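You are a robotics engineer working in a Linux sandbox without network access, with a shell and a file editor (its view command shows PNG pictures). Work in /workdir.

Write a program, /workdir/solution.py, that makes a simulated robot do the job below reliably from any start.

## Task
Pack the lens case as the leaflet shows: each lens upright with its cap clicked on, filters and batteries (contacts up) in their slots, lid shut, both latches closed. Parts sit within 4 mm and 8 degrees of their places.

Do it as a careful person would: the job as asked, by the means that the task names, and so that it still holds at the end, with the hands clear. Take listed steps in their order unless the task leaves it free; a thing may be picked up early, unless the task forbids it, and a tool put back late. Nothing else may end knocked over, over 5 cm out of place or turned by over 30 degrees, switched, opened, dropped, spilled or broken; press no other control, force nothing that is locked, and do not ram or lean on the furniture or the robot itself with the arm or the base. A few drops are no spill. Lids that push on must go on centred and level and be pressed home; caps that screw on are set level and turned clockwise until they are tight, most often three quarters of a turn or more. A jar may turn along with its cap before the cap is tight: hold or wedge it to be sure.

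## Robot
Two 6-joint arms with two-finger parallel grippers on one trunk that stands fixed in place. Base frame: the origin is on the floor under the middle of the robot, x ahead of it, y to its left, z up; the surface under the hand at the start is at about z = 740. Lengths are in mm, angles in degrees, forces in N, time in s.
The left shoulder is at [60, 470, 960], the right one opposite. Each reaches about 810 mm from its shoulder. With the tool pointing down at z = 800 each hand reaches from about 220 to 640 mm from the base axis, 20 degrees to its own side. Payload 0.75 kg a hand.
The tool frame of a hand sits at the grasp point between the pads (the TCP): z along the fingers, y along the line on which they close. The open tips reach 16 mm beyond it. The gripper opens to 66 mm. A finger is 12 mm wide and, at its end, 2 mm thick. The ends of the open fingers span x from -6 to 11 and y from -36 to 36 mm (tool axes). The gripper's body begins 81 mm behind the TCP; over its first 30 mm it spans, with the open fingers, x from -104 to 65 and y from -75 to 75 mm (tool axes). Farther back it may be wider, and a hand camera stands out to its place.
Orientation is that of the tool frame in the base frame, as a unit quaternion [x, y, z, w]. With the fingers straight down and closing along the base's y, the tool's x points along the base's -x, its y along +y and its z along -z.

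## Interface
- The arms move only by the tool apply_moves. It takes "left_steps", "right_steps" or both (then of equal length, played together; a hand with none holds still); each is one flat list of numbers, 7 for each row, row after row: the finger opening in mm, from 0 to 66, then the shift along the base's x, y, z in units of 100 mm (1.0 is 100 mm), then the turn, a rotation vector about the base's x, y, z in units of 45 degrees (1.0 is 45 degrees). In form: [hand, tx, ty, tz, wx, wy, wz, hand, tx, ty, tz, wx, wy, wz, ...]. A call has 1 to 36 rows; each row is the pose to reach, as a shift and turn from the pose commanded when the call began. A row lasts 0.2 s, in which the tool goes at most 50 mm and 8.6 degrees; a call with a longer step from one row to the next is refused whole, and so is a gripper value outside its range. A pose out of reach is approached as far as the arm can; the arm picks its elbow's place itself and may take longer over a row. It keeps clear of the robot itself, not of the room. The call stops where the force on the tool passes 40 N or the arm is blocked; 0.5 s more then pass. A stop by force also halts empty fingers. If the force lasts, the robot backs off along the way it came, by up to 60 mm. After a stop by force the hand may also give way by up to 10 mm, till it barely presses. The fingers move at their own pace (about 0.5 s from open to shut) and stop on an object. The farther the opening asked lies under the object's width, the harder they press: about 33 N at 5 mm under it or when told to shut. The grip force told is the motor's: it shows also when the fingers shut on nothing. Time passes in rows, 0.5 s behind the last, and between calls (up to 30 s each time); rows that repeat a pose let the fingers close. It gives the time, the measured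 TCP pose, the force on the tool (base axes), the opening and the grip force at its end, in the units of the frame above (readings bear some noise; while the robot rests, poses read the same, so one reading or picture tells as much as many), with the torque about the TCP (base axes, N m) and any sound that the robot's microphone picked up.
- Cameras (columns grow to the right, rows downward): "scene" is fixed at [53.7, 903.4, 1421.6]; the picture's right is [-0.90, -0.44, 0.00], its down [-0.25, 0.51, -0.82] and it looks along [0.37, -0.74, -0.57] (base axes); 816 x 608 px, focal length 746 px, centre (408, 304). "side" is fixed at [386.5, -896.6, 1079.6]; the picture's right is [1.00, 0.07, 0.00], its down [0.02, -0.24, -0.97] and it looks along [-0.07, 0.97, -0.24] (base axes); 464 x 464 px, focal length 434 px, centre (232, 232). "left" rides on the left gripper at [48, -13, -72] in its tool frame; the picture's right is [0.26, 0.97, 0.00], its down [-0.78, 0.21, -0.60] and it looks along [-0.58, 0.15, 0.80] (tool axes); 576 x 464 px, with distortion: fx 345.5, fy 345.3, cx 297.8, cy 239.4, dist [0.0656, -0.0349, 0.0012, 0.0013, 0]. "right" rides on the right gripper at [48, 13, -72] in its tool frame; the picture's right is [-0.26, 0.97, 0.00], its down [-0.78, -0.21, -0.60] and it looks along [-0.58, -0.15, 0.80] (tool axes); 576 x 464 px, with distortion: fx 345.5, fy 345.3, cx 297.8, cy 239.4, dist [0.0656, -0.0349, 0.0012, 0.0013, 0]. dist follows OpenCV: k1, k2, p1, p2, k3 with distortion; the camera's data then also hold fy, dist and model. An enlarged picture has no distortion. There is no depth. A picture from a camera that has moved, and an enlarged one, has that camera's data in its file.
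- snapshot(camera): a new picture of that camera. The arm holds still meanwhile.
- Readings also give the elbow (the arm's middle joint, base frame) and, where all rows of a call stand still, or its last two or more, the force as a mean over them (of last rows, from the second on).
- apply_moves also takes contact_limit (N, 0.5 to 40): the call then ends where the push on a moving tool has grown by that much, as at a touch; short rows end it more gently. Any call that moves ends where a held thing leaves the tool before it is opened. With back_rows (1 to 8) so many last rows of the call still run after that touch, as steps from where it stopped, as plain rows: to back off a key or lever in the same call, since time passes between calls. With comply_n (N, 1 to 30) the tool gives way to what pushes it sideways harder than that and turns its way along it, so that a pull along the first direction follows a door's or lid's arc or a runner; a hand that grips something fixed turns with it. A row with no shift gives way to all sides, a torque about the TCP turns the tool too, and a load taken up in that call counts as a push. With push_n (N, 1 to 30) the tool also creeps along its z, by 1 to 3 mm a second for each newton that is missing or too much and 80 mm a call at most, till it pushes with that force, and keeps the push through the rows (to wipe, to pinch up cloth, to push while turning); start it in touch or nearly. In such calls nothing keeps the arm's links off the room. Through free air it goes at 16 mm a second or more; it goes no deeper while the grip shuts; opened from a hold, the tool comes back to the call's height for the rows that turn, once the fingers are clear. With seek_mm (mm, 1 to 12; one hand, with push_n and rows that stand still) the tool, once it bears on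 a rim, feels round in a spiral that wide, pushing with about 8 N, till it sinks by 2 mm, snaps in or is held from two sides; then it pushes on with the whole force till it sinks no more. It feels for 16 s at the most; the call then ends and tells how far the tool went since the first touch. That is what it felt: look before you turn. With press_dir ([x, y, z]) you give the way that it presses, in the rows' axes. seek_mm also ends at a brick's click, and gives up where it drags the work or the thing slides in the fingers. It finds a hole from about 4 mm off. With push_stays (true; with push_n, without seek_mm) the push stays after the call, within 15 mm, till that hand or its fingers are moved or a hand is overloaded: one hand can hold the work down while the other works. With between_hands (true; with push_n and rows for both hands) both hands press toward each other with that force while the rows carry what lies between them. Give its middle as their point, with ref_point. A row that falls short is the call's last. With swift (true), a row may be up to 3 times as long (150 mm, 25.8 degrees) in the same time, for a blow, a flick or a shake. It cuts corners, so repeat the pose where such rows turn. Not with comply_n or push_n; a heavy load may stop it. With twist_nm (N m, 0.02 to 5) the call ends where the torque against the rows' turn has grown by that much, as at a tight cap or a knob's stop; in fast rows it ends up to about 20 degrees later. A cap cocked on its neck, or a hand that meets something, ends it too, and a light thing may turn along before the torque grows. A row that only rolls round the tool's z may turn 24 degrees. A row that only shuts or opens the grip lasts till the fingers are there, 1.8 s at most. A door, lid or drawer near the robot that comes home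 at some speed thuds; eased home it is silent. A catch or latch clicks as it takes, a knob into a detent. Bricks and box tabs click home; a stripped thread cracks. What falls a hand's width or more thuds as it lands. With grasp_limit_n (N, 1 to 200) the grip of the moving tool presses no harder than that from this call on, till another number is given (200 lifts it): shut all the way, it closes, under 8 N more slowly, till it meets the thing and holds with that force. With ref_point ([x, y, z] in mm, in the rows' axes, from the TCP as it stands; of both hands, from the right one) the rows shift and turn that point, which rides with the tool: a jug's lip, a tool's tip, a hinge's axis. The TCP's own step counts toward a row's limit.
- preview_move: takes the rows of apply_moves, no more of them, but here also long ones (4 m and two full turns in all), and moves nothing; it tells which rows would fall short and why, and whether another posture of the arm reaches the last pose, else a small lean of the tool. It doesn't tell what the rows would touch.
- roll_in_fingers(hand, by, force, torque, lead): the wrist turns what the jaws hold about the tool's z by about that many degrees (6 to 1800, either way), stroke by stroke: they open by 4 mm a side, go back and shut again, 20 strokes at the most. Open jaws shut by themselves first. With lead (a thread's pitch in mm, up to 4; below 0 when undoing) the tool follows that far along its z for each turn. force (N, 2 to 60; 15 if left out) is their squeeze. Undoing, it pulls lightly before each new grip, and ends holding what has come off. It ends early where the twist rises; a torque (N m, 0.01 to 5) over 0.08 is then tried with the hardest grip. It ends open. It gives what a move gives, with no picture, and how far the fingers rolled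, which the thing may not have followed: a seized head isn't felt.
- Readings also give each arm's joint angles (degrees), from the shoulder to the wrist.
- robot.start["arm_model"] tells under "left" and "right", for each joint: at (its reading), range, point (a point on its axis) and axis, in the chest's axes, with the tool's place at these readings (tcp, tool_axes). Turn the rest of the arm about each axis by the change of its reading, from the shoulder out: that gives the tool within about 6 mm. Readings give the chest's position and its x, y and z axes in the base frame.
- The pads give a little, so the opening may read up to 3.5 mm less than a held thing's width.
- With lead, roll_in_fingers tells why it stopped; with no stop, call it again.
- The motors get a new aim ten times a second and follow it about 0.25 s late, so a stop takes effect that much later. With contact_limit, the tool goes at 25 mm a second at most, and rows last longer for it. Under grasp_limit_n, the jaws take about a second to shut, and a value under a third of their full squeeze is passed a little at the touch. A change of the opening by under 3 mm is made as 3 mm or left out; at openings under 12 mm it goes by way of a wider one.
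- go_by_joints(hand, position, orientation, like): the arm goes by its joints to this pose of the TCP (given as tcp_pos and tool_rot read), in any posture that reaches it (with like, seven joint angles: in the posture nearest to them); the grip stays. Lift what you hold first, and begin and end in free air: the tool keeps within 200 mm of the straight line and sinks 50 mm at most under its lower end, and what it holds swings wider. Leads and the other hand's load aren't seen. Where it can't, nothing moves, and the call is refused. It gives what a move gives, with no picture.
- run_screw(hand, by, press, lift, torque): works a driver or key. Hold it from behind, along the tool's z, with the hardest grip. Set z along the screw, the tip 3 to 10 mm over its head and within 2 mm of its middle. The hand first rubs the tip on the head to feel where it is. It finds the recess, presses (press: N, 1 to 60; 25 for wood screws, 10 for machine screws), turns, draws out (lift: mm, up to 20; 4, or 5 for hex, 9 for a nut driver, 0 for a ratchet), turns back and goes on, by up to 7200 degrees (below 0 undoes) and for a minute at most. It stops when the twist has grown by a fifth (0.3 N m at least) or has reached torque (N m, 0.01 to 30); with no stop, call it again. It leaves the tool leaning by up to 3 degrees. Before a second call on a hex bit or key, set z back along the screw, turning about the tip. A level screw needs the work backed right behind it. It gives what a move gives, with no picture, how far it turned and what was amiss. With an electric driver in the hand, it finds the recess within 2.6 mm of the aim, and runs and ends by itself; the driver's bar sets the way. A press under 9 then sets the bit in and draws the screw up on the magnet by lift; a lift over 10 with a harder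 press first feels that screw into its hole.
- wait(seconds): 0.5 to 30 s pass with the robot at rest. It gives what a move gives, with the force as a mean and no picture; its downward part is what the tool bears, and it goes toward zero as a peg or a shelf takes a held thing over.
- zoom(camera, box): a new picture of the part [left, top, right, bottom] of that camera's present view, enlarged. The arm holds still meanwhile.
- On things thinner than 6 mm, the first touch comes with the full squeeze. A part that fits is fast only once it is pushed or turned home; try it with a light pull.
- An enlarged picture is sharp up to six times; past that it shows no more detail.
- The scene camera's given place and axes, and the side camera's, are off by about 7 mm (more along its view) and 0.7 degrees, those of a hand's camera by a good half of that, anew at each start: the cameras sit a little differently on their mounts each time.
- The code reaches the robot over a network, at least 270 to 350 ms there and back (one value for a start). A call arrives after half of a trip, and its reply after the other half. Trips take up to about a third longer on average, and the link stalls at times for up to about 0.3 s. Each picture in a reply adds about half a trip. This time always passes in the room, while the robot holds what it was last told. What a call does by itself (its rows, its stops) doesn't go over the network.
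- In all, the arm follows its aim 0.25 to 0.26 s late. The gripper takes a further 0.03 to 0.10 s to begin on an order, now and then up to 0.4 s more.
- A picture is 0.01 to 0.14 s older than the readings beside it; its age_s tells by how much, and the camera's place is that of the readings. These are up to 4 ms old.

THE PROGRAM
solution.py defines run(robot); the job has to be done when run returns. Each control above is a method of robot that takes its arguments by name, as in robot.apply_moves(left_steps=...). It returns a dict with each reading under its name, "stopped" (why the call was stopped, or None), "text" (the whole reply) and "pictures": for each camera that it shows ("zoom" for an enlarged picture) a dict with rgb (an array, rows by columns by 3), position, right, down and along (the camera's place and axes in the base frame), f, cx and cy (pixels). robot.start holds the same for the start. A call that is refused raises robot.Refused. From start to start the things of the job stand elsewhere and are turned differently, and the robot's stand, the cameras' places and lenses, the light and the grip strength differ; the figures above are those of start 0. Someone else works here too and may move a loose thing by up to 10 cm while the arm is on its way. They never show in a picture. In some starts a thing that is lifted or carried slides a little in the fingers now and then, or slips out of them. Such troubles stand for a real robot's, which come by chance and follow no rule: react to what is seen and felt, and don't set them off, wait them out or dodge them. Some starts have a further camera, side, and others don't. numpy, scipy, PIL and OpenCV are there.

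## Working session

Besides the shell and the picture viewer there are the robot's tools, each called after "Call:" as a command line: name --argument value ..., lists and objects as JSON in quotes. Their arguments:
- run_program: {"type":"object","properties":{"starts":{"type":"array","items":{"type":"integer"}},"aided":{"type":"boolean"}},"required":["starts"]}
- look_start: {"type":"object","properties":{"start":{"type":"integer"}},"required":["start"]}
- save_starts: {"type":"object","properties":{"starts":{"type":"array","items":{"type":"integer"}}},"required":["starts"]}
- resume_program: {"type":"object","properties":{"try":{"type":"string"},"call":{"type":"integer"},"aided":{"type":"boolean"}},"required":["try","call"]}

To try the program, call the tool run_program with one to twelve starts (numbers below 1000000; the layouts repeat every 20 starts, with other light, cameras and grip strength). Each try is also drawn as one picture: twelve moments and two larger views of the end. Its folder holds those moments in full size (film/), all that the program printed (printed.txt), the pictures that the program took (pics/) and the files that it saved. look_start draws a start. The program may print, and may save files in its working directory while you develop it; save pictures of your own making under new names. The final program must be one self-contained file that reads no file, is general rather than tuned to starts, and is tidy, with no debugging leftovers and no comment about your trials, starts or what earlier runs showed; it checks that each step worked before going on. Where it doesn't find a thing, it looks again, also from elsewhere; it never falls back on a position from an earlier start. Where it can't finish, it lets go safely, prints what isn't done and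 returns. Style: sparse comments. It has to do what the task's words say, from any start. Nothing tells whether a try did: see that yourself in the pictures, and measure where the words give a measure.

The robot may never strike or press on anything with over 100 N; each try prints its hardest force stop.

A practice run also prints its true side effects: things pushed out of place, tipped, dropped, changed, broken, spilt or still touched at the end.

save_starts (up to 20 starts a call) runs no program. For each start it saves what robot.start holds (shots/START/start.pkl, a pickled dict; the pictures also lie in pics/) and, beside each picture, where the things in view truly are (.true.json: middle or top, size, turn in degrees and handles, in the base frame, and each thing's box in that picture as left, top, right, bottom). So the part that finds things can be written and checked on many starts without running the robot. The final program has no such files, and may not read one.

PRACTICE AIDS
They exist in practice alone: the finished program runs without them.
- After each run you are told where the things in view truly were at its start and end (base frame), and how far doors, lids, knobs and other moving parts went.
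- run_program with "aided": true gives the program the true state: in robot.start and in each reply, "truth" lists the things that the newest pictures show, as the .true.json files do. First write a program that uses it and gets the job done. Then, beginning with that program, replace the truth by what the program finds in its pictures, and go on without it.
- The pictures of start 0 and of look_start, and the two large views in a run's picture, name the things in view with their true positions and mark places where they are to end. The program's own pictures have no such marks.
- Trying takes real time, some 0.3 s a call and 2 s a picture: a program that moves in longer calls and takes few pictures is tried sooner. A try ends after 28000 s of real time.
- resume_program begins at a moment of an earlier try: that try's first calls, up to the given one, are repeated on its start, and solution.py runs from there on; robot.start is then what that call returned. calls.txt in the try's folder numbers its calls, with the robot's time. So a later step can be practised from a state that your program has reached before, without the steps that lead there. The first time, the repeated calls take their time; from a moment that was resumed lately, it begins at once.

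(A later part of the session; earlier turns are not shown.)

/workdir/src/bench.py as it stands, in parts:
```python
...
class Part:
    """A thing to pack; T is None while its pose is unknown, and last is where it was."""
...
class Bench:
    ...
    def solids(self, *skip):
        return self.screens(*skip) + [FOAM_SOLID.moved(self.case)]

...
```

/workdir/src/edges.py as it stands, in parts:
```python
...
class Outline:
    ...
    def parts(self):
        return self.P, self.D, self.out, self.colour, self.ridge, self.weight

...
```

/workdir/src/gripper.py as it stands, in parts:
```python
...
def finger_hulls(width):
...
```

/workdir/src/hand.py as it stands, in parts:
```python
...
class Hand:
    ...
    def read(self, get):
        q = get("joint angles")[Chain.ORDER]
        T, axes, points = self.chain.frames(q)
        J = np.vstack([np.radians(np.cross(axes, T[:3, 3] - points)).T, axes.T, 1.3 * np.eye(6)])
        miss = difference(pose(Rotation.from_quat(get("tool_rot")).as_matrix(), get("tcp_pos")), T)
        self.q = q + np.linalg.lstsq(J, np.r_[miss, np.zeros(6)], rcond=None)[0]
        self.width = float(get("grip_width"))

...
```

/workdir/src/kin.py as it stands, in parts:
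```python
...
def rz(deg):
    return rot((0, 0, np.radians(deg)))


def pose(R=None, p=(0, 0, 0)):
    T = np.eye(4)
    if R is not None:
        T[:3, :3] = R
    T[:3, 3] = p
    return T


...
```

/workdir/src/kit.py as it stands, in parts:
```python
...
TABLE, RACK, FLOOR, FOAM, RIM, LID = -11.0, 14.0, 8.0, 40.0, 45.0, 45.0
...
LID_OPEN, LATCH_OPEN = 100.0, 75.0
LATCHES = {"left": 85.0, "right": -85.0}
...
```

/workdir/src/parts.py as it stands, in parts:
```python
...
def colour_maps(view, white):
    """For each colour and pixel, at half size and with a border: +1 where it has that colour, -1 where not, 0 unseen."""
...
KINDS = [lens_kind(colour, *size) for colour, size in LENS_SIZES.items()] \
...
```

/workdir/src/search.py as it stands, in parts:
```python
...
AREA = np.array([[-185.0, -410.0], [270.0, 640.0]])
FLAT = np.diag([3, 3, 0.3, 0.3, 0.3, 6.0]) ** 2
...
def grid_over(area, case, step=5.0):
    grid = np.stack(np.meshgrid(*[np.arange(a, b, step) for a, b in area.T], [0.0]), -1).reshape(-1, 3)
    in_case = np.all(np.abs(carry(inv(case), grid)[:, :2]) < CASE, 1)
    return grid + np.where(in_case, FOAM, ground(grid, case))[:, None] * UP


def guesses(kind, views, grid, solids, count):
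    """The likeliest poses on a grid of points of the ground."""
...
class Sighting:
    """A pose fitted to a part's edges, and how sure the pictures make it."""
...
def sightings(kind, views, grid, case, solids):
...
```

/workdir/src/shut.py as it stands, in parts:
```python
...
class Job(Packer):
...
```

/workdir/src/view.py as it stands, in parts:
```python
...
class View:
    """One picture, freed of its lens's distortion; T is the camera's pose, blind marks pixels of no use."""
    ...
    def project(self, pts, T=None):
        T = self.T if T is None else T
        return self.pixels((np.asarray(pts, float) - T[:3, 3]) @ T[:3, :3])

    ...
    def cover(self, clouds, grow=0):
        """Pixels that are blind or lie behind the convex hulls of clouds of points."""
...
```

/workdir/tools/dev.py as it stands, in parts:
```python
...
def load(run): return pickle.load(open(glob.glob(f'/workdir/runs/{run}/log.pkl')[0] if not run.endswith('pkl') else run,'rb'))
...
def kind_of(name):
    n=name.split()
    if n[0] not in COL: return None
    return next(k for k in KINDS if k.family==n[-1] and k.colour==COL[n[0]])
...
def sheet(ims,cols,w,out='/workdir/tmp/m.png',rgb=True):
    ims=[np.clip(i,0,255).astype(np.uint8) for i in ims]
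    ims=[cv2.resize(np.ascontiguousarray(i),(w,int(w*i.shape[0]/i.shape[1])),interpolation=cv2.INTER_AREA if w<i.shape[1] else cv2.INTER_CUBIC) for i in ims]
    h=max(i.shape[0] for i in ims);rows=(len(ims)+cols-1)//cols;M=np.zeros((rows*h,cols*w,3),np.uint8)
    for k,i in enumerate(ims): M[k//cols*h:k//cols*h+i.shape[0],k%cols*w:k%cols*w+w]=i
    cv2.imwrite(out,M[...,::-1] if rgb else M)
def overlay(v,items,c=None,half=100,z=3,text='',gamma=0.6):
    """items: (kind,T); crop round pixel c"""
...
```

```bash
cd /workdir; sed -n 297,330p runs/024_start3/log.txt | cut -c1-210; echo ...; sed -n 375,524p runs/024_start3/log.txt | cut -c1-210
```

```text
 292    677 PACK amber filter [-74.4, -265.5, 27.4] t1.2 true [-75.0, -265.0, 27.0] t0
 292    677  pick amber filter [-74.4, -265.5, 27.4] t1.2 true [-75.0, -265.0, 27.0] t0
 292    677   plan 22 options 1 places cpu 0.1
 293    679    fingers 64 -> 63.7 at [25.0, -100.8, 133.0]
 295    691    travel r [-74.8, -262.5, 100.8] h-89 t31 s180 miss [-0.3, -0.1, -0.7] cpu 0.1
 296    691     look r 51 d1.7/0.1 case[-0.1, -0.5, -0.0] af0.91/0.3/0.6 bf0.76/0.0/0.7 
 297    696    hop miss [0.1, 0.1, 0.5] bias [-0.2, 0.1, 0.0, 0.1, -0.0, 0.2]
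 298    696     look r 42 d1.3/0.1 case[-0.1, -0.5, -0.0] af0.89/0.1/0.7 bf0.92/-0.1/0.7 
 299    700    hop miss [1.1, -0.7, -0.2] bias [-0.3, 0.1, 0.1, -0.0, -0.2, 0.2]
 300    700     look r 41 d1.4/0.1 case[-0.1, -0.5, -0.0] af0.89/0.1/0.7 bf0.95/-0.1/0.7 
 302    705    fingers 0 -> 49.1 at [-72.7, -262.3, 52.6]
 304    707     look r 39 d1.2/0.1 case[-0.1, -0.5, -0.0] af0.95/0.2/0.8 w49.1 n2 amber filter [-73.3, -265.0, 74.8] t0.9 true [-73.0, -265.0, 75.0] t1
 304    707   plan 0 options 23 places cpu 1.0
 304    707  put at [-75.0, -265.0, 27.0] [0.0, -0.0, 1.0] depth 12
 305    713    travel r [-75.2, -261.8, 70.1] h-88 t29 s180 miss [0.4, 0.2, -0.3] cpu 0.0
 306    713     look r 31 d1.3/0.2 case[-0.1, -0.5, -0.0] af0.94/0.2/0.8 bf0.92/0.0/0.4 w49.1 n2 amber filter [-75.9, -264.5, 44.0] t0.4 true [-76.0, -264.0, 44.0] t0
 307    717    hop miss [0.1, -0.7, -0.7] bias [-0.3, 0.1, 0.0, 0.1, -0.0, 0.0]
 308    717     look r 28 d1.4/0.1 case[-0.1, -0.5, -0.0] af0.92/0.2/0.8 bf0.92/0.0/0.4 w49.1 n2 amber filter [-76.3, -265.2, 43.4] t0.1 true [-76.0, -265.0, 44.0] t1
 309    722    hop miss [1.4, -1.1, -0.1] bias [-0.4, 0.1, -0.1, 0.2, -0.0, -0.0]
 310    722     look r 31 d1.5/0.1 case[-0.1, -0.5, -0.0] af0.60/0.2/0.8 bf0.92/0.0/0.4 w49.1 n2 amber filter [-74.3, -265.6, 43.0] t1.6 true [-74.0, -265.0, 39.0] t1
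 311    726    hop miss [1.9, -0.6, 0.1] bias [-0.4, 0.1, -0.1, 0.2, -0.0, 0.0]
 312    726     look r 31 d1.5/0.1 case[-0.1, -0.5, -0.0] af0.41/0.2/0.8 af0.45/0.3/0.8 af0.68/0.3/0.8 af0.49/0.2/0.8 af0.43/0.3/0.8 af0.62/0.2/0.8 af0.29/0.2/0.8 af0.41/0.2/0.7 w49.1 n28 amber filter [-74.6, -
 313    731    hop miss [0.8, -0.0, -0.4] bias [-0.4, 0.1, -0.1, 0.2, -0.1, -0.0]
 314    731     look r 34 d1.4/0.0 case[-0.1, -0.5, -0.0] af0.95/0.3/0.9 bf0.93/-0.1/0.5 w49.1 n2 amber filter [-75.6, -264.2, 43.6] t2.0 true [-76.0, -264.0, 44.0] t2
 315    735    hop miss [0.5, -0.2, -1.2] bias [-0.4, 0.1, -0.1, 0.1, -0.1, -0.0]
 316    735     look r 35 d1.4/0.1 case[-0.1, -0.5, -0.0] af0.93/0.2/0.9 bf0.93/0.0/0.5 w49.1 n2 amber filter [-76.1, -264.7, 42.8] t0.2 true [-76.0, -265.0, 43.0] t0
 317    740    hop miss [0.6, -0.7, -0.3] bias [-0.4, 0.1, -0.1, 0.0, -0.1, -0.0]
 318    740     look r 33 d1.3/0.1 case[-0.1, -0.5, -0.0] af0.94/0.3/0.9 bf0.93/0.0/0.5 w49.1 n2 amber filter [-75.7, -265.4, 44.1] t0.1 true [-76.0, -265.0, 45.0] t0
 321    745    press [-0.0, -0.0, -2.5] off [0.9, -1.1, -0.6] force [0.7, -1.5, 7.8]
 322    746    fingers 64 -> 64.0 at [-76.4, -262.4, 60.5]
 324    748     look r 47 d1.3/0.1 case[-0.1, -0.5, -0.0] af0.86/0.3/0.6 bf0.93/-0.1/0.7 
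 324    748  confirm e0.91 off [0.2, -0.9, 2.1] amber filter [-75.3, -265.3, 26.6] t0.1 true [-75.0, -265.0, 27.0] t0
 324    748  pick amber filter [-75.3, -265.3, 26.6] t0.1 true [-75.0, -265.0, 27.0] t0
 324    748   plan 21 options 1 places cpu 0.0
...
 369    832     look r 38 d1.6/0.1 case[-0.1, -0.5, -0.0] af0.89/0.1/0.7 bf0.94/-0.1/0.7 
 371    837    fingers 0 -> 49.1 at [-74.2, -263.3, 53.7]
 373    839     look r 40 d1.7/0.1 case[-0.1, -0.5, -0.0] af0.95/0.3/0.8 w49.1 n2 amber filter [-75.0, -265.7, 75.8] t0.4 true [-75.0, -266.0, 76.0] t0
 373    839  put at [-50.1, 111.5, 33.0] [0.0, 0.0, 1.0] depth 32.0
 375    850    travel r [-50.2, 108.9, 97.2] h90 t30 s180 miss [0.6, 0.6, -0.6] cpu 0.2
 376    850     look r 87 d0.8/0.1 case[-0.1, -0.3, -0.0] af0.74/-0.1/0.8 gc0.83/0.6/0.6 b0.76/0.2/0.6 w49.1 n4 amber filter [-49.8, 113.0, 67.9] t4.5 true [-50.0, 112.0, 66.0] t1
 377    855    hop miss [-0.2, 0.2, 1.7] bias [-0.2, -0.2, 0.4, -0.5, -0.2, 0.1]
 378    855     look r 63 d1.3/0.1 case[-0.1, -0.3, -0.0] af0.65/-0.0/0.8 gc0.84/0.7/0.6 b0.75/0.0/0.5 w49.1 n4 amber filter [-49.5, 112.5, 72.6] t0.6 true [-50.0, 113.0, 71.0] t5
 379    859    hop miss [0.5, -1.7, 1.5] bias [-0.3, -0.3, 0.8, -0.2, -0.3, -0.2]
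 380    859     look r 63 d1.2/0.1 case[-0.2, -0.2, -0.0] af0.62/-0.1/0.8 gc0.82/0.6/0.6 b0.72/0.0/0.6 w49.1 n4 amber filter [-49.1, 111.3, 71.7] t0.5 true [-49.0, 111.0, 70.0] t5
 381    864    hop miss [0.9, -1.4, 0.3] bias [-0.2, -0.2, 0.8, -0.3, -0.4, -0.2]
 382    864     look r 70 d1.2/0.1 case[-0.2, -0.2, -0.1] af0.60/-0.1/0.8 gc0.84/0.6/0.6 b0.71/0.0/0.6 w49.1 n4 amber filter [-48.7, 111.8, 70.4] t0.8 true [-49.0, 111.0, 69.0] t5
 383    868    hop miss [-1.6, -0.1, -0.0] bias [-0.2, -0.2, 0.8, -0.2, -0.4, -0.2]
 384    868     look r 62 d1.2/0.2 case[-0.2, -0.2, -0.1] af0.64/-0.1/0.8 gc0.85/0.6/0.6 b0.73/0.0/0.5 w49.1 n4 amber filter [-51.3, 113.2, 70.4] t0.2 true [-51.0, 113.0, 69.0] t5
 385    872    hop miss [0.1, -2.2, -3.0] bias [-0.2, -0.2, 0.8, -0.3, -0.4, -0.2]
 386    872     look r 60 d1.0/0.1 case[-0.3, -0.3, -0.1] af0.61/-0.3/0.8 gc0.83/0.6/0.6 b0.67/0.0/0.6 w49.1 n4 amber filter [-49.6, 110.1, 67.2] t0.6 true [-49.0, 110.0, 66.0] t5
 387    877    hop miss [0.1, -1.4, -0.6] bias [-0.2, -0.3, 0.9, -0.2, -0.4, -0.2]
 388    877     look r 63 d1.0/0.1 case[-0.3, -0.3, -0.1] af0.60/-0.2/0.8 gc0.84/0.6/0.6 b0.69/0.0/0.6 w49.1 n4 amber filter [-49.6, 111.1, 69.9] t0.5 true [-49.0, 111.0, 68.0] t5
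 389    879    SEEK [-47.0, 106.6, 93.5]
 390    896    !! the right tool went since the first touch: [0.7, 4.8, -2.2]
 391    897    sought [-46.9, 113.4, 91.7]
 391    897  SETBACK ('it does not go in', ['pack', 'put', 'lower'])
 394    900     look r 96 d1.2/0.1 case[-0.3, -0.1, -0.1] af0.57/0.1/0.8 af0.35/0.1/0.8 af0.63/-0.1/0.8 af0.79/-0.1/0.8 af0.53/0.2/0.8 af0.43/-0.2/0.8 af0.48/0.1/0.8 af0.12/0.1/0.7 w49.1 n30 amber filter [-55.5
 394    900   plan 0 options 5 places cpu 1.0
 394    900  put at [-75.0, -265.0, 27.0] [0.0, -0.0, 1.0] depth 12
 397    914    travel r [-75.0, -259.6, 70.9] h-90 t44 s180 miss [-0.5, -3.0, -0.7] cpu 0.3
 398    914     look r 38 d1.6/0.2 case[-0.3, -0.1, -0.1] af0.95/0.3/0.8 w49.1 n2 amber filter [-77.1, -267.2, 44.2] t2.7 true [-77.0, -267.0, 44.0] t3
 399    919    hop miss [0.7, -0.1, 0.2] bias [-0.2, 0.1, -0.0, 0.1, 0.1, 0.2]
 400    919     look r 37 d1.5/0.1 case[-0.3, -0.1, -0.1] af0.89/0.3/0.8 w49.1 n2 amber filter [-75.6, -264.1, 44.4] t0.3 true [-75.0, -264.0, 45.0] t0
 401    923    hop miss [0.1, -0.7, -0.1] bias [-0.2, 0.1, -0.0, 0.0, 0.1, 0.0]
 402    923     look r 37 d1.4/0.0 case[-0.3, -0.1, -0.1] af0.93/0.3/0.8 w49.1 n2 amber filter [-76.3, -265.5, 44.0] t0.3 true [-76.0, -265.0, 44.0] t1
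 403    928    hop miss [1.4, -0.5, 0.5] bias [-0.3, 0.1, -0.1, 0.0, 0.0, 0.0]
 404    928     look r 37 d1.7/0.1 case[-0.3, -0.1, -0.1] af0.89/0.3/0.8 w49.1 n2 amber filter [-75.0, -264.6, 45.0] t0.2 true [-75.0, -265.0, 45.0] t0
 407    933    press [-0.0, -0.0, -2.5] off [0.6, -0.6, -0.7] force [2.9, 3.3, 8.3]
 408    934    fingers 64 -> 64.0 at [-76.0, -260.6, 51.3]
 410    936     look r 46 d1.1/0.1 case[-0.3, -0.1, -0.1] af0.92/0.3/0.6 bf0.95/-0.1/0.7 
 410    936  confirm e0.94 off [0.5, -0.4, 1.2] amber filter [-75.4, -264.9, 26.8] t0.1 true [-75.0, -265.0, 27.0] t0
 410    936  pick amber filter [-75.4, -264.9, 26.8] t0.1 true [-75.0, -265.0, 27.0] t0
 410    936   plan 21 options 1 places cpu 0.0
 411    938    fingers 64 -> 64.0 at [-74.2, -258.5, 92.4]
 412    942    travel r [-75.5, -262.3, 100.3] h-90 t30 s180 miss [0.7, -0.2, 0.8] cpu 0.0
 413    942     look r 49 d1.1/0.1 case[-0.3, -0.1, -0.1] af0.86/0.3/0.6 bf0.92/-0.1/0.7 
 414    946    hop miss [-0.6, -0.8, -1.1] bias [-0.1, 0.2, -0.0, -0.1, -0.0, 0.1]
 415    946     look r 37 d1.4/0.1 case[-0.3, -0.1, -0.1] af0.90/0.1/0.7 bf0.95/-0.1/0.7 
 416    950    hop miss [1.2, -0.1, -0.4] bias [-0.3, 0.1, 0.0, -0.1, -0.3, 0.1]
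 417    950     look r 40 d1.3/0.1 case[-0.3, -0.1, -0.1] af0.90/0.2/0.7 bf0.95/-0.1/0.7 
 419    955    fingers 0 -> 49.1 at [-73.4, -262.3, 53.0]
 421    957     look r 42 d1.5/0.1 case[-0.3, -0.1, -0.1] af0.95/0.4/0.8 w49.1 n2 amber filter [-72.7, -263.8, 76.4] t0.7 true [-73.0, -264.0, 77.0] t0
 421    957   plan 0 options 23 places cpu 1.0
 421    957  put at [-75.0, -265.0, 27.0] [0.0, -0.0, 1.0] depth 12
 422    963    travel r [-75.0, -262.0, 70.5] h-90 t30 s180 miss [2.2, -0.2, 0.4] cpu 0.0
 423    963     look r 31 d1.4/0.2 case[-0.3, -0.1, -0.1] af0.93/0.1/0.8 bf0.92/0.0/0.4 w49.1 n2 amber filter [-74.0, -264.6, 44.9] t0.7 true [-74.0, -265.0, 45.0] t0
 424    967    hop miss [-0.7, 0.1, 0.3] bias [-0.1, 0.1, 0.1, 0.1, -0.1, 0.1]
 425    967     look r 28 d1.5/0.1 case[-0.3, -0.1, -0.1] af0.94/0.2/0.8 bf0.92/0.0/0.4 w49.1 n2 amber filter [-77.2, -264.2, 44.6] t0.1 true [-77.0, -264.0, 45.0] t1
 426    972    hop miss [1.8, -0.6, -1.3] bias [-0.2, 0.2, -0.0, -0.1, -0.2, 0.1]
 427    972     look r 29 d1.4/0.1 case[-0.3, -0.1, -0.1] af0.95/0.1/0.8 bf0.93/0.0/0.4 w49.1 n2 amber filter [-74.5, -265.3, 43.0] t0.1 true [-74.0, -265.0, 43.0] t1
 430    977    press [-0.0, -0.0, -2.5] off [1.1, -1.0, -0.7] force [3.5, 2.8, 9.9]
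 431    978    fingers 64 -> 64.0 at [-75.9, -262.3, 50.4]
 433    980     look r 43 d1.4/0.1 case[-0.3, -0.1, -0.1] af0.87/0.3/0.6 bf0.93/-0.1/0.7 
 433    980  confirm e0.91 off [0.2, -0.8, 1.5] amber filter [-75.1, -265.4, 26.6] t0.1 true [-75.0, -265.0, 27.0] t0
 433    980  pick amber filter [-75.1, -265.4, 26.6] t0.1 true [-75.0, -265.0, 27.0] t0
 433    980   plan 21 options 1 places cpu 0.0
 434    981    fingers 64 -> 64.0 at [-75.5, -261.8, 91.4]
 435    985    travel r [-75.2, -262.8, 100.4] h-90 t30 s180 miss [0.9, 0.3, -0.5] cpu 0.0
 436    985     look r 49 d1.4/0.0 case[-0.3, -0.1, -0.1] af0.86/0.3/0.6 bf0.90/-0.0/0.7 
 437    989    hop miss [-0.2, -0.5, -0.3] bias [-0.2, 0.0, 0.2, 0.1, -0.2, 0.1]
 438    989     look r 38 d1.5/0.1 case[-0.3, -0.1, -0.1] af0.90/0.1/0.7 bf0.93/-0.1/0.7 
 439    994    hop miss [1.0, -0.1, -0.7] bias [-0.3, 0.2, -0.0, -0.1, -0.1, 0.1]
 440    994     look r 39 d1.5/0.1 case[-0.3, -0.1, -0.1] af0.90/0.1/0.7 bf0.93/-0.1/0.7 
 442    998    fingers 0 -> 49.1 at [-73.1, -263.3, 53.6]
 444   1000     look r 41 d1.3/0.1 case[-0.3, -0.1, -0.1] af0.95/0.3/0.8 w49.1 n2 amber filter [-73.1, -264.9, 75.3] t0.5 true [-73.0, -265.0, 76.0] t0
 444   1000  put at [-50.2, 111.9, 33.0] [0.0, 0.0, 1.0] depth 32.0
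 446   1012    travel r [-50.1, 108.9, 97.2] h91 t30 s180 miss [1.4, -0.4, 0.8] cpu 0.2
 447   1012     look r 85 d1.0/0.1 case[-0.2, -0.1, -0.1] af0.87/-0.1/0.8 gc0.85/0.6/0.7 b0.79/0.1/0.6 w49.1 n4 amber filter [-48.3, 112.2, 71.5] t0.9 true [-48.0, 112.0, 72.0] t1
 448   1016    hop miss [0.2, 0.3, 0.2] bias [-0.2, 0.4, -0.3, 0.2, 0.3, -0.3]
 449   1016     look r 91 d1.2/0.1 case[-0.2, -0.0, -0.1] af0.83/0.0/0.8 gc0.87/0.6/0.6 b0.79/0.2/0.6 w49.1 n4 amber filter [-49.7, 113.6, 70.6] t0.4 true [-50.0, 114.0, 71.0] t0
 450   1021    hop miss [-1.2, -0.8, 0.4] bias [-0.1, 0.0, 0.3, -0.2, -0.0, -0.2]
 451   1021     look r 90 d1.2/0.1 case[-0.2, -0.1, -0.1] af0.85/-0.0/0.8 gc0.85/0.6/0.6 b0.79/0.2/0.6 w49.1 n4 amber filter [-50.7, 112.4, 70.4] t0.1 true [-51.0, 112.0, 71.0] t0
 452   1025    hop miss [0.4, -0.6, -2.0] bias [-0.2, 0.1, 0.2, -0.1, 0.0, -0.4]
 453   1025     look r 94 d0.9/0.1 case[-0.2, -0.1, -0.1] af0.85/-0.1/0.8 gc0.85/0.6/0.6 b0.75/0.3/0.7 w49.1 n4 amber filter [-49.8, 112.0, 67.4] t0.4 true [-50.0, 112.0, 68.0] t1
 454   1030    hop miss [-0.7, -2.3, -1.4] bias [-0.2, -0.1, 0.5, -0.0, -0.2, -0.5]
 455   1030     look r 88 d1.1/0.1 case[-0.2, -0.1, -0.1] af0.84/-0.0/0.8 gc0.84/0.5/0.6 b0.75/0.3/0.7 w49.1 n4 amber filter [-50.2, 110.5, 69.0] t0.3 true [-50.0, 111.0, 69.0] t0
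 456   1034    hop miss [-1.8, 0.1, -0.8] bias [-0.2, -0.1, 0.4, -0.0, -0.2, -0.5]
 457   1034     look r 89 d1.3/0.1 case[-0.2, -0.1, -0.1] af0.84/-0.1/0.8 gc0.85/0.6/0.6 b0.79/0.2/0.6 w49.1 n4 amber filter [-51.5, 113.3, 69.8] t0.2 true [-51.0, 113.0, 70.0] t0
 458   1038    hop miss [0.3, -0.7, 3.0] bias [-0.2, -0.2, 0.6, -0.1, -0.3, -0.4]
 459   1038     look r 91 d1.3/0.1 case[-0.2, -0.1, -0.1] af0.86/-0.1/0.8 gc0.87/0.6/0.6 b0.81/0.1/0.6 w49.1 n4 amber filter [-49.1, 112.6, 73.3] t0.5 true [-49.0, 113.0, 73.0] t0
 460   1041    SEEK [-49.9, 109.2, 89.2]
 461   1060    !! the right tool went since the first touch: [-1.6, -1.1, -1.0]
 462   1062    sought [-51.5, 107.6, 58.7]
 464   1064    press [-0.0, -0.0, -2.5] off [-1.1, -0.7, -0.7] force [2.3, 10.2, 0.5]
 465   1066    !! right hand out of reach, approached as far as the arm can: row 1 (row 1: the arm can't take that pose from this posture; short by 0.0 mm and 3.0 degrees)
 465   1066    fingers 64 -> 64.0 at [-51.8, 107.1, 59.8]
 467   1068     look r 145 d1.6/0.1 case[0.5, -0.5, -0.1] gc0.86/0.6/0.7 af0.85/0.1/0.5 b0.68/0.7/1.0 
 467   1068  confirm e0.93 off [1.4, -0.0, 2.7] amber filter [-51.5, 110.8, 32.9] t0.1 true [-51.0, 111.0, 33.0] t0
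 467   1068 DONE amber filter [-51.5, 110.8, 32.9] t0.1 true [-51.0, 111.0, 33.0] t0
 467   1068 PACK blue filter [-75.0, -315.2, 27.0] t1.4 true [-75.0, -315.0, 27.0] t0
 467   1068  pick blue filter [-75.0, -315.2, 27.0] t1.4 true [-75.0, -315.0, 27.0] t0
 467   1068   plan 23 options 1 places cpu 0.0
 468   1070    fingers 64 -> 64.0 at [-52.3, 101.4, 97.7]
 471   1082    travel r [-75.0, -314.1, 100.2] h-90 t21 s180 miss [-1.6, -2.0, -0.9] cpu 0.1
 472   1082     look r 47 d1.2/0.1 case[0.5, -0.5, -0.1] bf0.88/0.0/0.7 
 473   1086    hop miss [0.9, -1.5, -0.7] bias [-0.2, 0.0, -0.0, 0.0, 0.0, 0.0]
 474   1086     look r 40 d1.3/0.1 case[0.5, -0.5, -0.1] bf0.84/0.1/0.7 
 476   1091    fingers 0 -> 49.1 at [-74.1, -316.7, 53.4]
 478   1093     look r 28 d1.5/0.2 case[0.5, -0.5, -0.1] bf0.89/0.3/0.8 w49.1 n1 blue filter [-74.8, -315.6, 75.9] t0.3 true [-75.0, -316.0, 76.0] t0
 478   1093  put at [-49.4, 69.6, 33.0] [0.0, 0.0, 1.0] depth 32.0
 480   1104    travel r [-49.5, 70.6, 97.0] h89 t20 s180 miss [0.3, 0.0, 1.3] cpu 0.2
 481   1104     look r 172 d1.3/0.2 case[-0.4, -0.3, 0.1] bf0.71/0.6/0.8 gc0.80/0.0/0.3 bc0.86/0.0/0.3 b0.74/0.7/1.0 w49.1 n7 blue filter [-48.8, 71.2, 71.0] t3.8 true [-49.0, 71.0, 69.0] t1
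 482   1108    hop miss [0.8, 0.3, 0.8] bias [-0.2, 0.2, -0.1, 0.0, 0.2, -0.3]
 483   1108     look r 144 d1.3/0.1 case[-0.5, -0.3, 0.1] bf0.68/0.6/0.8 gc0.85/0.0/0.3 b0.76/0.7/1.0 w49.1 n6 blue filter [-49.7, 71.5, 71.5] t0.8 true [-50.0, 71.0, 69.0] t5
 484   1113    hop miss [-0.5, -0.7, 0.2] bias [-0.1, -0.2, 0.7, -0.2, -0.3, -0.3]
 485   1113     look r 144 d1.3/0.1 case[-0.5, -0.4, 0.1] bf0.67/0.7/0.8 gc0.86/0.0/0.3 b0.75/0.7/1.0 w49.1 n6 blue filter [-51.0, 70.1, 70.5] t0.2 true [-51.0, 70.0, 68.0] t5
 486   1115    SEEK [-49.3, 70.1, 94.5]
 487   1127    !! the right tool went since the first touch: [-0.7, -5.7, -21.2] | stopped in row 3 (right hand): it sank and bears again, or is held from two sides; the commanded pose is 
 488   1128    sought [-49.5, 64.2, 73.7]
 490   1131    press [-0.0, -0.0, -2.5] off [-0.5, 1.1, 8.8] force [-1.3, 1.0, 3.1]
 490   1131    SEEK [-50.0, 65.2, 69.2]
 491   1134    !! the right tool went since the first touch: [-0.2, 0.7, -5.9] | stopped in row 3 (right hand): it sank and bears again, or is held from two sides; the commanded pose is no
 492   1135    sought [-50.4, 65.9, 62.5]
 493   1136    fingers 64 -> 64.0 at [-47.0, 68.9, 68.7]
 495   1138     look r 185 d1.3/0.2 case[-0.5, -0.6, 0.2] gl0.80/0.0/0.2 gc0.90/0.7/1.0 bc0.85/0.0/0.3 af0.88/0.1/0.5 
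 495   1138  confirm e0.88 off [0.1, 0.8, 0.8] blue filter [-50.6, 70.1, 33.0] t0.0 true [-50.0, 70.0, 33.0] t0
 495   1138 DONE blue filter [-50.6, 70.1, 33.0] t0.0 true [-50.0, 70.0, 33.0] t0
 495   1138 PACK grey filter [-75.1, -215.9, 26.2] t2.9 true [-75.0, -215.0, 27.0] t0
 495   1138  pick grey filter [-75.1, -215.9, 26.2] t2.9 true [-75.0, -215.0, 27.0] t0
 495   1138   plan 21 options 1 places cpu 0.1
 496   1140    fingers 64 -> 64.0 at [-43.8, 72.2, 121.6]
 499   1151    travel r [-75.5, -218.5, 98.9] h-73 t3 s180 miss [-1.4, -2.2, -1.6] cpu 0.1
 500   1151     look r 87 d1.0/0.0 case[-0.5, -0.6, 0.2] gf0.85/0.4/0.7 
 501   1155    hop miss [-0.9, -0.6, 0.0] bias [-0.2, -0.0, 0.1, 0.2, -0.0, -0.2]
 502   1155     look r 82 d1.3/0.1 case[-0.5, -0.6, 0.2] gf0.80/0.3/0.7 
 503   1160    hop miss [1.1, 0.1, 0.3] bias [-0.3, 0.2, -0.2, 0.0, 0.1, -0.4]
 504   1160     look r 85 d1.3/0.1 case[-0.5, -0.6, 0.2] gf0.81/0.4/0.7 
 506   1164    fingers 0 -> 49.1 at [-73.9, -219.9, 51.6]
 508   1166     look r 75 d1.3/0.1 case[-0.5, -0.6, 0.2] gf0.85/0.3/0.7 w49.1 n1 grey filter [-74.3, -215.0, 75.6] t0.5 true [-74.0, -215.0, 76.0] t0
 508   1166  put at [-50.6, 27.2, 33.0] [0.0, 0.0, 1.0] depth 32.0
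 509   1173    travel r [-50.3, 23.2, 95.3] h145 t1 s0 miss [1.1, -1.3, -3.9] cpu 0.3
 510   1173     look r 144 d1.4/0.2 case[-0.6, -0.4, 0.2] gf0.65/-0.1/0.7 rc0.84/0.0/0.3 w49.1 n7 grey filter [-51.1, 26.8, 66.2] t1.0 true [-51.0, 27.0, 67.0] t1
 511   1177    hop miss [0.1, 0.8, 1.4] bias [-0.0, -0.2, -0.2, -0.2, 0.2, 0.1]
 512   1177     look r 151 d1.8/0.1 case[-0.6, -0.3, 0.2] gf0.68/0.0/0.7 rc0.84/0.0/0.3 w49.1 n7 grey filter [-52.1, 28.4, 70.1] t0.3 true [-52.0, 28.0, 71.0] t0
 513   1182    hop miss [0.6, -0.5, 0.9] bias [-0.2, 0.0, -0.6, -0.1, 0.4, -0.1]
 514   1182     look r 148 d1.2/0.0 case[-0.6, -0.3, 0.2] gf0.70/0.0/0.7 rc0.85/0.0/0.3 w49.1 n7 grey filter [-51.3, 27.3, 71.1] t0.1 true [-51.0, 27.0, 72.0] t0
 515   1184    SEEK [-49.1, 23.6, 88.8]
 516   1204    !! the right tool went since the first touch: [-2.1, -1.9, -0.7]
 517   1205    sought [-50.3, 20.8, 56.6]
 519   1208    press [-0.0, -0.0, -2.5] off [-0.0, -0.2, 2.5] force [2.4, 8.2, 0.8]
 520   1209    fingers 64 -> 64.0 at [-39.2, 6.1, 56.9]
 522   1211     look r 186 d1.6/0.2 case[-0.8, -0.4, 0.2] rc0.84/0.6/0.5 gf0.74/0.1/0.4 
 522   1211  confirm e0.78 off [0.5, -0.4, 1.9] grey filter [-51.2, 27.2, 32.9] t0.1 true [-51.0, 27.0, 33.0] t0
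 522   1211 DONE grey filter [-51.2, 27.2, 32.9] t0.1 true [-51.0, 27.0, 33.0] t0
```

```bash
cd /workdir; grep -n "PACK battery\|LID\|inspect" runs/024_start9/log.txt | cut -c1-100; L=$(grep -n "PACK battery" runs/024_start9/log.txt | head -1 | cut -d: -f1); sed -n "$((L+10)),$((L+48))p" runs/024_start9/log.txt | cut -c1-190; echo ...; L=$(grep -n "LID" runs/024_start9/log.txt | head -1 | cut -d: -f1); sed -n "$L,\$p" runs/024_start9/log.txt | cut -c1-230
```

```text
424: 421   1000 PACK battery [-41.8, 240.2, 27.5] t0.4 true [-42.0, 239.0, 28.0] t0
450: 446   1060 PACK battery None true [-49.0, -41.0, 36.0] t0
519: 489   1162 inspect ['battery'] [(np.float64(0.64), np.float64(0.8)), (np.float64(0.76), np.floa
520: 489   1162 PACK battery None true [-49.0, -41.0, 36.0] t0
589: 531   1266 inspect ['amber filter', 'battery'] [(np.float64(0.65), np.float64(0.8)), (np.float6
597: 533   1270 PACK battery None true [-49.0, -41.0, 36.0] t0
643: 571   1360 inspect [] [(np.float64(0.76), np.float64(1.2)), (np.float64(0.7), np.float64(1.5)),
644: 571   1360 LID
 430   1022     look l 170 d0.3/0.0 case[0.0, -0.1, -0.1] gc0.77/0.6/0.9 b0.87/0.8/1.0 
 432   1027    fingers 0 -> 37.1 at [-39.5, 236.5, 54.1]
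 434   1029     look l 162 d0.6/0.1 case[-0.1, -0.1, -0.1] b0.82/0.7/0.9 gc0.77/0.0/0.4 w37.1 n5 battery [-40.9, 238.6, 76.9] t0.3 true [-41.0, 239.0, 78.0] t0
 434   1029  put at [-50.3, -40.1, 36.0] [0.0, -0.0, 1.0] depth 32.0
 435   1038    travel l [-50.2, -36.4, 99.8] h-102 t0 s0 miss [0.0, 0.5, 1.1] cpu 0.1
 436   1038     look l 75 d1.5/0.1 case[-0.3, -0.3, -0.1] b0.77/0.3/0.8 yc0.61/0.4/0.3 af0.89/-0.0/0.5 w37.1 n10 battery [-51.1, -38.6, 74.2] t0.2 true [-51.0, -39.0, 75.0] t0
 437   1042    hop miss [0.1, -0.3, 0.4] bias [-0.2, -0.1, 0.4, 0.0, -0.6, 0.2]
 438   1042     look l 71 d1.1/0.1 case[-0.4, -0.4, -0.1] b0.78/0.3/0.8 yc0.55/0.4/0.3 af0.88/0.0/0.5 w37.1 n10 battery [-51.1, -40.3, 73.7] t0.5 true [-51.0, -41.0, 74.0] t0
 439   1045    SEEK [-47.3, -39.5, 94.1]
 440   1052    !! the left tool went since the first touch: [-0.7, 3.1, -31.8] | stopped in row 3 (left hand): it sank and bears again, or is held from two sides; the commanded pose is now
 441   1054    sought [-47.8, -36.6, 63.5]
 443   1056    press [-0.0, -0.0, -2.5] off [-0.2, 0.5, -0.2] force [-2.8, 4.4, -1.3]
 444   1058    fingers 52 -> 52.4 at [-47.2, -35.5, 62.9]
 446   1060     look l 103 d1.4/0.0 case[-0.3, -0.3, 0.0] gc0.82/0.0/0.3 yc0.70/0.5/0.5 af0.89/-0.0/0.5 bf0.81/0.3/0.5 
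 446   1060  confirm e0.92 off [1.6, 0.2, 0.9] battery [-48.8, -40.4, 36.1] t0.1 true [-49.0, -41.0, 36.0] t0
 446   1060 DONE battery [-48.8, -40.4, 36.1] t0.1 true [-49.0, -41.0, 36.0] t0
 446   1060 PACK battery None true [-49.0, -41.0, 36.0] t0
 446   1060  search battery None true [-49.0, -41.0, 36.0] t0 None
 448   1065    travel l [-131.0, 143.1, 200.1] h-80 t5 s0 miss [0.5, -1.1, -1.5] cpu 0.0
 449   1065     look l 108 d2.9/0.1 case[-0.2, -0.5, 0.0]  
 449   1065   identify battery [-58.8, 125.7, 59.7] t88.6 true [-49.0, -41.0, 36.0] t0
 449   1065  pick battery [-58.8, 125.7, 59.7] t88.6 true [-49.0, -41.0, 36.0] t0
 449   1065   plan 0 options 201 places cpu 4.3
 449   1065  SETBACK ('no hand can bring it to its seat', ['pack', 'pick'])
 451   1073    fingers 66 -> 66.0 at [-131.4, 144.2, 197.8]
 452   1073     look l 113 d1.4/0.0 case[-0.1, -0.6, -0.0] b0.81/0.4/0.6 
 452   1073  pick battery [-58.7, 125.8, 59.8] t88.5 true [-49.0, -41.0, 36.0] t0
 452   1073   plan 0 options 201 places cpu 4.3
 452   1073  SETBACK ('no hand can bring it to its seat', ['pack', 'pick'])
 454   1080    fingers 66 -> 66.0 at [-131.3, 144.6, 198.2]
 455   1080     look l 111 d1.4/0.1 case[-0.1, -0.6, -0.0] b0.81/0.3/0.6 
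 455   1080  pick battery [-58.7, 125.8, 60.2] t88.5 true [-49.0, -41.0, 36.0] t0
 455   1080   plan 0 options 201 places cpu 4.5
 455   1080  SETBACK ('no hand can bring it to its seat', ['pack', 'pick'])
 457   1088    fingers 66 -> 66.0 at [-131.3, 144.9, 198.6]
 458   1088     look l 112 d1.3/0.1 case[-0.1, -0.6, -0.0] b0.83/0.3/0.6 
 458   1088  pick battery [-58.8, 125.7, 60.5] t88.6 true [-49.0, -41.0, 36.0] t0
 458   1088   plan 0 options 201 places cpu 4.4
 458   1088  SETBACK ('no hand can bring it to its seat', ['pack', 'pick'])
...
 571   1360 LID
 572   1368    travel l [-80.0, 420.0, 260.0] h0 t10 s180 miss [1.0, 1.6, 2.3] cpu 0.0
 573   1369    fingers 66 -> 64.3 at [-78.1, -420.5, 262.9]
 574   1376    travel r [141.3, -183.0, 184.7] h95 t91 s0 miss [2.2, 3.0, 1.3] cpu 0.0
 577   1393    !! heard: thud
 578   1396 [('right case', 75.0), ('lens case ', -0.0)]
 580   1405    travel r [-12.7, -26.9, 225.4] h40 t25 s0 miss [3.4, 1.9, 1.3] cpu 0.1
 581   1405     look r 82 d1.6/0.2 case[-0.0, 0.0, 0.0]  
 581   1405  shut? True [('lens case ', -0.0)]
 581   1405 LATCH left
 582   1407    fingers 0 -> 0.0 at [-9.7, -25.1, 226.8]
 583   1412    travel r [15.8, 35.9, 112.9] h45 t25 s0 miss [1.5, 3.4, 0.7] cpu 0.0
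 585   1415    press [-0.0, -0.0, -25.0] off [1.0, 0.6, 4.2] force [8.4, 11.2, 25.2]
 586   1417    fingers 50 -> 49.3 at [-81.1, 423.1, 261.3]
 587   1423    travel l [-131.9, 85.0, 61.7] h0 t20 s180 miss [2.1, 1.6, -0.7] cpu 0.0
 588   1423     look l 47 d0.8/0.1 case[-0.0, 0.0, 0.0]  
 589   1428    hop miss [-0.1, -0.4, -0.3] bias [-0.2, 0.0, -0.3, 0.6, 0.4, -0.4]
 591   1432    fingers 0 -> 29.9 at [-131.6, 84.3, 42.9]
 593   1438    fingers 45 -> 44.9 at [-125.7, 86.9, 56.3]
 594   1440    !! stops so far: 1, the hardest at 40 N | stopped in row 6 (left hand): the force on the tool passed its limit at 40 N (the readings are from after the stop); the commanded 
 595   1441  SETBACK ('stopped in row 6 (left hand): the force on the tool passed its limit at 40 N (the readings', ['close_latch', 'move', 'follow', 'send'])
 598   1447    fingers 66 -> 66.0 at [42.7, 56.3, 211.6]
 599   1447     look r 282 d1.4/0.1 case[-0.0, 0.0, 0.0]  
 602   1452    fingers 66 -> 65.6 at [-130.1, 83.2, 97.0]
 603   1452     look l 63 d0.5/0.0 case[-0.0, 0.0, 0.0]  
 603   1452 LATCH left
 605   1458    travel l [-80.0, 420.0, 260.0] h0 t10 s180 miss [0.3, -1.4, 3.4] cpu 0.0
 606   1460    fingers 0 -> 0.0 at [42.1, 55.6, 211.4]
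 607   1464    travel r [15.8, 35.9, 112.9] h45 t25 s0 miss [20.0, 21.7, 58.4] cpu 0.0
 609   1471    press [-0.0, -0.0, -25.0] off [-3.1, -5.3, 4.5] force [8.8, 11.4, 9.7]
 610   1472    fingers 50 -> 49.6 at [-80.9, 420.2, 263.1]
 611   1478    travel l [-131.9, 85.0, 61.7] h0 t20 s180 miss [-0.5, -0.5, 1.0] cpu 0.0
 612   1478     look l 48 d0.7/0.1 case[-0.0, 0.0, 0.0]  
 613   1482    hop miss [-0.7, 0.4, -1.1] bias [-0.2, 0.0, 0.0, 0.3, -0.2, -0.0]
 615   1486    fingers 0 -> 27.5 at [-131.7, 84.2, 42.6]
 617   1492    fingers 45 -> 45.2 at [-119.5, 86.1, 56.8]
 619   1496    fingers 0 -> 0.0 at [-156.8, 84.4, 78.7]
 622   1504    press [4.0, 0.0, -0.0] off [-3.5, -1.7, -2.0] force [-12.6, -0.5, -5.5]
 623   1506    !! heard: click | stops so far: 1, the hardest at 40 N
 623   1506    press [8.0, 0.0, -0.0] off [-1.2, -4.7, -0.6] force [-19.7, -6.0, -3.2]
 625   1512 {'left': 0.0, 'right': 75.0} [('left case ', -0.0), ('lens case ', -0.0)]
 625   1512 LATCH right
 627   1521    travel r [-80.0, -420.0, 260.0] h0 t10 s180 miss [12.6, 21.6, 51.1] cpu 0.0
 628   1522    fingers 0 -> 0.0 at [-128.5, 83.9, 140.1]
 629   1527    travel l [50.9, -40.8, 116.2] h-45 t25 s180 miss [-0.8, 0.3, 1.3] cpu 0.0
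 631   1531    press [-0.0, -0.0, -25.0] off [0.5, -1.2, 4.2] force [7.2, -9.6, 24.0]
 632   1532    fingers 50 -> 49.6 at [-68.4, -398.7, 310.5]
 633   1539    travel r [-131.9, -85.0, 61.7] h0 t20 s180 miss [16.0, 4.4, 51.6] cpu 0.0
 634   1539     look r 49 d1.1/0.1 case[-0.0, 0.0, 0.0]  
 635   1544    hop miss [8.6, 24.2, 61.2] bias [2.0, 0.1, 2.0, -2.0, -2.0, 2.0]
 637   1551    fingers 0 -> 0.0 at [-123.6, -63.4, 91.5]
 639   1559    fingers 45 -> 44.9 at [-117.2, -50.6, 129.9]
 640   1560    !! right hand out of reach, approached as far as the arm can: row 2 (row 2: the arm would meet the other arm; short by 37.0 mm and 4.0 degrees) | the left wrist leant on som
 641   1561    !! right hand out of reach, approached as far as the arm can: row 1 (row 1: the arm would meet the other arm; short by 6.0 mm and 1.0 degrees) | the left wrist leant on some
 641   1561  SETBACK ('a move fell short', ['close_latch', 'move', 'follow', 'send'])
 643   1563    !! left hand out of reach, approached as far as the arm can: row 1 (row 1: the arm would meet the other arm; short by 26.0 mm and 3.0 degrees) | the left wrist leant on some
 644   1565    !! left hand out of reach, approached as far as the arm can: row 1 (row 1: the arm would meet the other arm; short by 10.0 mm and 1.0 degrees) | the left wrist leant on some
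 646   1567    fingers 66 -> 66.0 at [-119.3, -45.8, 145.7]
 647   1567     look r 64 d0.4/0.1 case[-0.0, 0.0, 0.0]  
 647   1567 LATCH right
 648   1569    !! the left wrist leant on something, up to 19 N | stops so far: 2, the hardest at 40 N | stopped (left hand): the arm was blocked (hand on the other arm); the commanded pos
 649   1570  SETBACK ('stopped (left hand): the arm was blocked (hand on the other arm); the commanded pose is no', ['close_latch', 'use', 'travel', 'jump'])
 652   1575    fingers 66 -> 66.0 at [56.5, -26.8, 132.0]
 653   1575     look l 0 d0.8/0.0 case[-0.0, 0.0, 0.0]  
 655   1578    fingers 66 -> 66.0 at [-126.4, -38.1, 148.3]
 656   1578     look r 62 d0.4/0.1 case[-0.0, 0.0, 0.0]  
 656   1578 LATCH right
 656   1578  SETBACK ('it found no way there; nothing moved', ['use', 'travel', 'jump', 'call'])
 658   1581    fingers 66 -> 66.0 at [56.9, -27.6, 135.0]
 659   1581     look l 0 d0.4/0.0 case[-0.0, 0.0, 0.0]  
 661   1584    fingers 66 -> 66.0 at [-126.1, -38.1, 150.0]
 662   1584     look r 65 d0.3/0.1 case[-0.0, 0.0, 0.0]  
 664   1591    travel l [-80.0, 420.0, 260.0] h0 t10 s180 miss [3.3, 0.0, 2.6] cpu 0.0
 666   1596    travel r [-80.0, -420.0, 260.0] h0 t10 s180 miss [-1.7, 3.2, -7.7] cpu 0.0
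 666   1596 END cpu 183
```

```bash
cd /workdir; sed -n 1,38p runs/024_start9/log.txt | cut -c1-170; ls runs/024_start9/pics | head -8; cat shots/9/pics/000_scene.true.json | python3 -c "
import json,sys
d=json.load(sys.stdin)
for t in (d if isinstance(d,list) else d.get('things',d)): print(t)" | grep -i batt | cut -c1-250; sed -n 600,643p runs/024_start9/log.txt | grep -i "ident\|search" | cut -c1-150
```

```text
   8     10     look l 396 d9.2/1.7 case[0.2, 0.2, 0.0]  
  10     23    travel l [-10.7, 7.4, 173.0] h-90 t15 s0 miss [-1.2, -2.4, 3.6] cpu 0.1
  11     23     look l 350 d3.7/1.1 case[0.1, 0.2, -0.0]  
  12     29    travel l [-80.0, 420.0, 260.0] h0 t10 s180 miss [-0.3, -0.9, 2.3] cpu 0.0
  15     32     look r 488 d7.8/1.5 case[0.1, 0.2, -0.0]  
  17     45    travel r [-7.6, -27.0, 175.4] h90 t25 s0 miss [-2.2, 1.1, 3.7] cpu 0.1
  18     45     look r 335 d2.8/1.1 case[-0.1, 0.2, 0.0]  
  19     50    travel r [-80.0, -420.0, 260.0] h0 t10 s180 miss [1.1, 1.3, 3.3] cpu 0.0
  20     54    travel l [-50.4, 237.9, 222.3] h140 t15 s0 miss [-1.0, 0.9, 0.3] cpu 0.0
  21     54     look l 297 d2.3/0.1 case[-0.0, 0.2, 0.0]  
  22     57    travel l [109.6, 317.9, 222.3] h140 t15 s0 miss [-1.1, -1.6, 1.2] cpu 0.0
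  23     57     look l 121 d1.8/0.2 case[-0.0, 0.2, 0.0]  
  24     61    travel l [14.9, 464.0, 219.2] h180 t25 s0 miss [2.0, -1.4, -0.5] cpu 0.0
  25     61     look l 65 d0.9/0.1 case[-0.0, 0.2, 0.0]  
  26     65    travel l [-113.5, 295.3, 219.2] h140 t25 s0 miss [-0.2, -0.9, 0.4] cpu 0.0
  27     65     look l 219 d0.5/0.2 case[-0.0, 0.3, 0.0]  
  28     69    travel l [-80.0, 420.0, 260.0] h0 t10 s180 miss [0.8, -1.3, 1.6] cpu 0.0
  29     72    travel r [-56.3, -238.2, 227.2] h-140 t15 s0 miss [1.1, 0.5, 1.2] cpu 0.0
  30     72     look r 343 d1.4/0.1 case[-0.0, -0.1, 0.0]  
  31     76    travel r [86.2, -261.3, 223.2] h-140 t5 s0 miss [-0.3, -0.0, 0.4] cpu 0.0
  32     76     look r 165 d1.0/0.1 case[-0.0, -0.2, 0.0]  
  33     79    travel r [105.0, -345.7, 223.2] h-160 t5 s0 miss [0.2, 1.2, -1.7] cpu 0.0
  34     79     look r 127 d0.6/0.1 case[-0.0, -0.2, 0.0]  
  35     82    travel r [8.7, -353.4, 227.2] h-160 t15 s0 miss [1.4, 0.3, 0.3] cpu 0.0
  36     82     look r 192 d0.7/0.1 case[-0.0, -0.2, 0.0]  
  36     82   identify green lens [20.0, 225.3, 24.9] t0.2 true [20.0, 225.0, 25.0] t0
  36     82   identify blue lens [155.8, 338.0, 28.0] t0.1 true [156.0, 338.0, 28.0] t0
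  36     82   identify yellow lens [129.8, 255.0, 30.8] t0.3 true [130.0, 255.0, 31.0] t0
  36     82   identify red lens [-7.0, 320.1, 33.8] t0.2 true [-7.0, 320.0, 34.0] t0
  36     82   identify green cap [100.9, -383.4, 5.8] t0.0 true [101.0, -384.0, 5.0] t0
  36     82   identify blue cap [31.0, -195.7, 5.7] t0.1 true [31.0, -196.0, 5.0] t0
  36     82   identify yellow cap [131.9, -176.7, 5.6] t0.0 true [132.0, -177.0, 5.0] t0
  36     82   identify red cap [-26.9, -361.5, 5.8] t0.1 true [-27.0, -362.0, 5.0] t0
  36     82   identify amber filter [-75.2, -263.9, 25.7] t1.6 true [-75.0, -265.0, 27.0] t0
  36     82   identify blue filter [-74.9, -314.0, 25.5] t1.9 true [-75.0, -315.0, 27.0] t0
  36     82   identify grey filter [-75.0, -215.9, 27.4] t1.9 true [-75.0, -215.0, 27.0] t0
  36     82   identify battery [-41.7, 239.2, 27.9] t0.3 true [-42.0, 239.0, 28.0] t0
  36     82   identify battery None true [-42.0, 239.0, 28.0] t0
000_left.json
000_left.png
000_right.json
000_right.png
000_scene.json
000_scene.png
000_side.json
000_side.png
{'name': 'camera battery', 'centre': [363.0, 259.0, 779.0], 'size': [21.0, 38.0, 56.0], 'yaw': 134.0, 'tilt': 0, 'foot_top_z': [751.0, 807.0], 'box': [336, 403, 355, 440]}
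{'name': 'camera battery', 'centre': [492.0, 371.0, 779.0], 'size': [21.0, 38.0, 56.0], 'yaw': 42.0, 'tilt': 0, 'foot_top_z': [751.0, 807.0], 'box': [222, 382, 249, 425]}
 535   1274   identify battery None true [-49.0, -41.0, 36.0] t0
 537   1278   identify battery None true [-49.0, -41.0, 36.0] t0
 539   1282   identify battery None true [-49.0, -41.0, 36.0] t0
 541   1287   identify battery None true [-49.0, -41.0, 36.0] t0
 543   1292   identify battery None true [-49.0, -41.0, 36.0] t0
 545   1298   identify battery None true [-49.0, -41.0, 36.0] t0
 547   1302   identify battery [86.7, 351.2, 28.0] t0.3 true [87.0, 351.0, 28.0] t0
```

```bash
cd /workdir; cat runs/024_start9/pics/021_left.json | cut -c1-500; cat > tools/rp.py <<'E'
"""replay helpers: views from a spy log"""
exec(open('/workdir/tools/dev.py').read())
from PIL import Image
from shut import *
def looks(run): return {e['n']:e for e in load(run) if e['kind']=='look'}
def view_at(run,e):
    base=f"/workdir/runs/{run}/pics/{e['n']:03d}_{e['side']}"
    pic=json.load(open(base+'.json'));pic['rgb']=np.array(Image.open(base+'.png').convert('RGB'))
    v=View(pic);v.T=e['mount'];v.blind=v.cover(finger_hulls(e['width']),4);v.T=e['T'];v.maps=colour_maps(v,e['white']);v.e=e
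    return v
def bench_at(e):
    b=Job.__new__(Job);b.parts=[Part(k) for k in KINDS];b.case=e['case'];b.lid=e['lid'];b.latches=dict.fromkeys(LATCHES,LATCH_OPEN)
    for p,T in zip(b.parts,e['parts']): p.T=T
    b.busy=[];b.carried=None if e['carried'] is None else b.parts[e['carried']];b.white={}
    return b
def truth_at(run,n):
    o=None;last=[]
    for e in load(run):
        ts=(e.get('r') or {}).get('truth',[])
        for t in ts:
            if t['name']=='lens case' and o is None: o=np.array([t['centre'][0]+6,t['centre'][1],751])
        if ts and e['n']<=n: last=ts
    return [dict(t,p=np.array(t['centre'])-o,kind=kind_of(t['name'])) for t in last if 'size' in t and kind_of(t['name'])]
def show(T): return f"{np.round(T[:3,3],1)} t{np.degrees(np.arccos(np.clip(T[2,2],-1,1))):.1f}"
E
cat > tmp/a1.py <<'E'
exec(open('/workdir/tools/rp.py').read())
run='024_start9';L=looks(run)
vs=[view_at(run,L[n]) for n in (21,23,25,27)]
b=bench_at(L[39] if 39 in L else L[min(n for n in L if n>36)])
k=KINDS[-1]
T=pose(rz(42),(87,351,28))
for v in vs:
    s=Sighting(k,[v],T,FLAT,b.solids());print(round(s.edges,2),round(s.colours,2),round(s.sight,2),show(s.T))
grid=grid_over(AREA,b.case);grid=grid[grid[:,2]<FOAM]
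for T_ in guesses(k,vs,grid,b.solids(),16): print(show(T_),end='; ')
for s in sightings(k,vs,grid,b.case,b.solids()): print(show(s.T),round(s.edges,2),round(s.colours,2),round(s.sight,2),round(s.score,2))
ims=[overlay(v,[(k,T)],v.project(T[:3,3]),70,3) for v in vs[:3]]
v=view_at(run,L[449]);ims.append(overlay(v,[(k,L[452]['parts'][-1])],v.project(L[452]['parts'][-1][:3,3]),70,3))
sheet(ims,4,350)
E
python3 tmp/a1.py
```

```text
cat: runs/024_start9/pics/021_left.json: No such file or directory
Traceback (most recent call last):
  File "/workdir/tmp/a1.py", line 3, in <module>
    vs=[view_at(run,L[n]) for n in (21,23,25,27)]
        ~~~~~~~^^^^^^^^^^
  File "<string>", line 8, in view_at
FileNotFoundError: [Errno 2] No such file or directory: '/workdir/runs/024_start9/pics/021_left.json'
```

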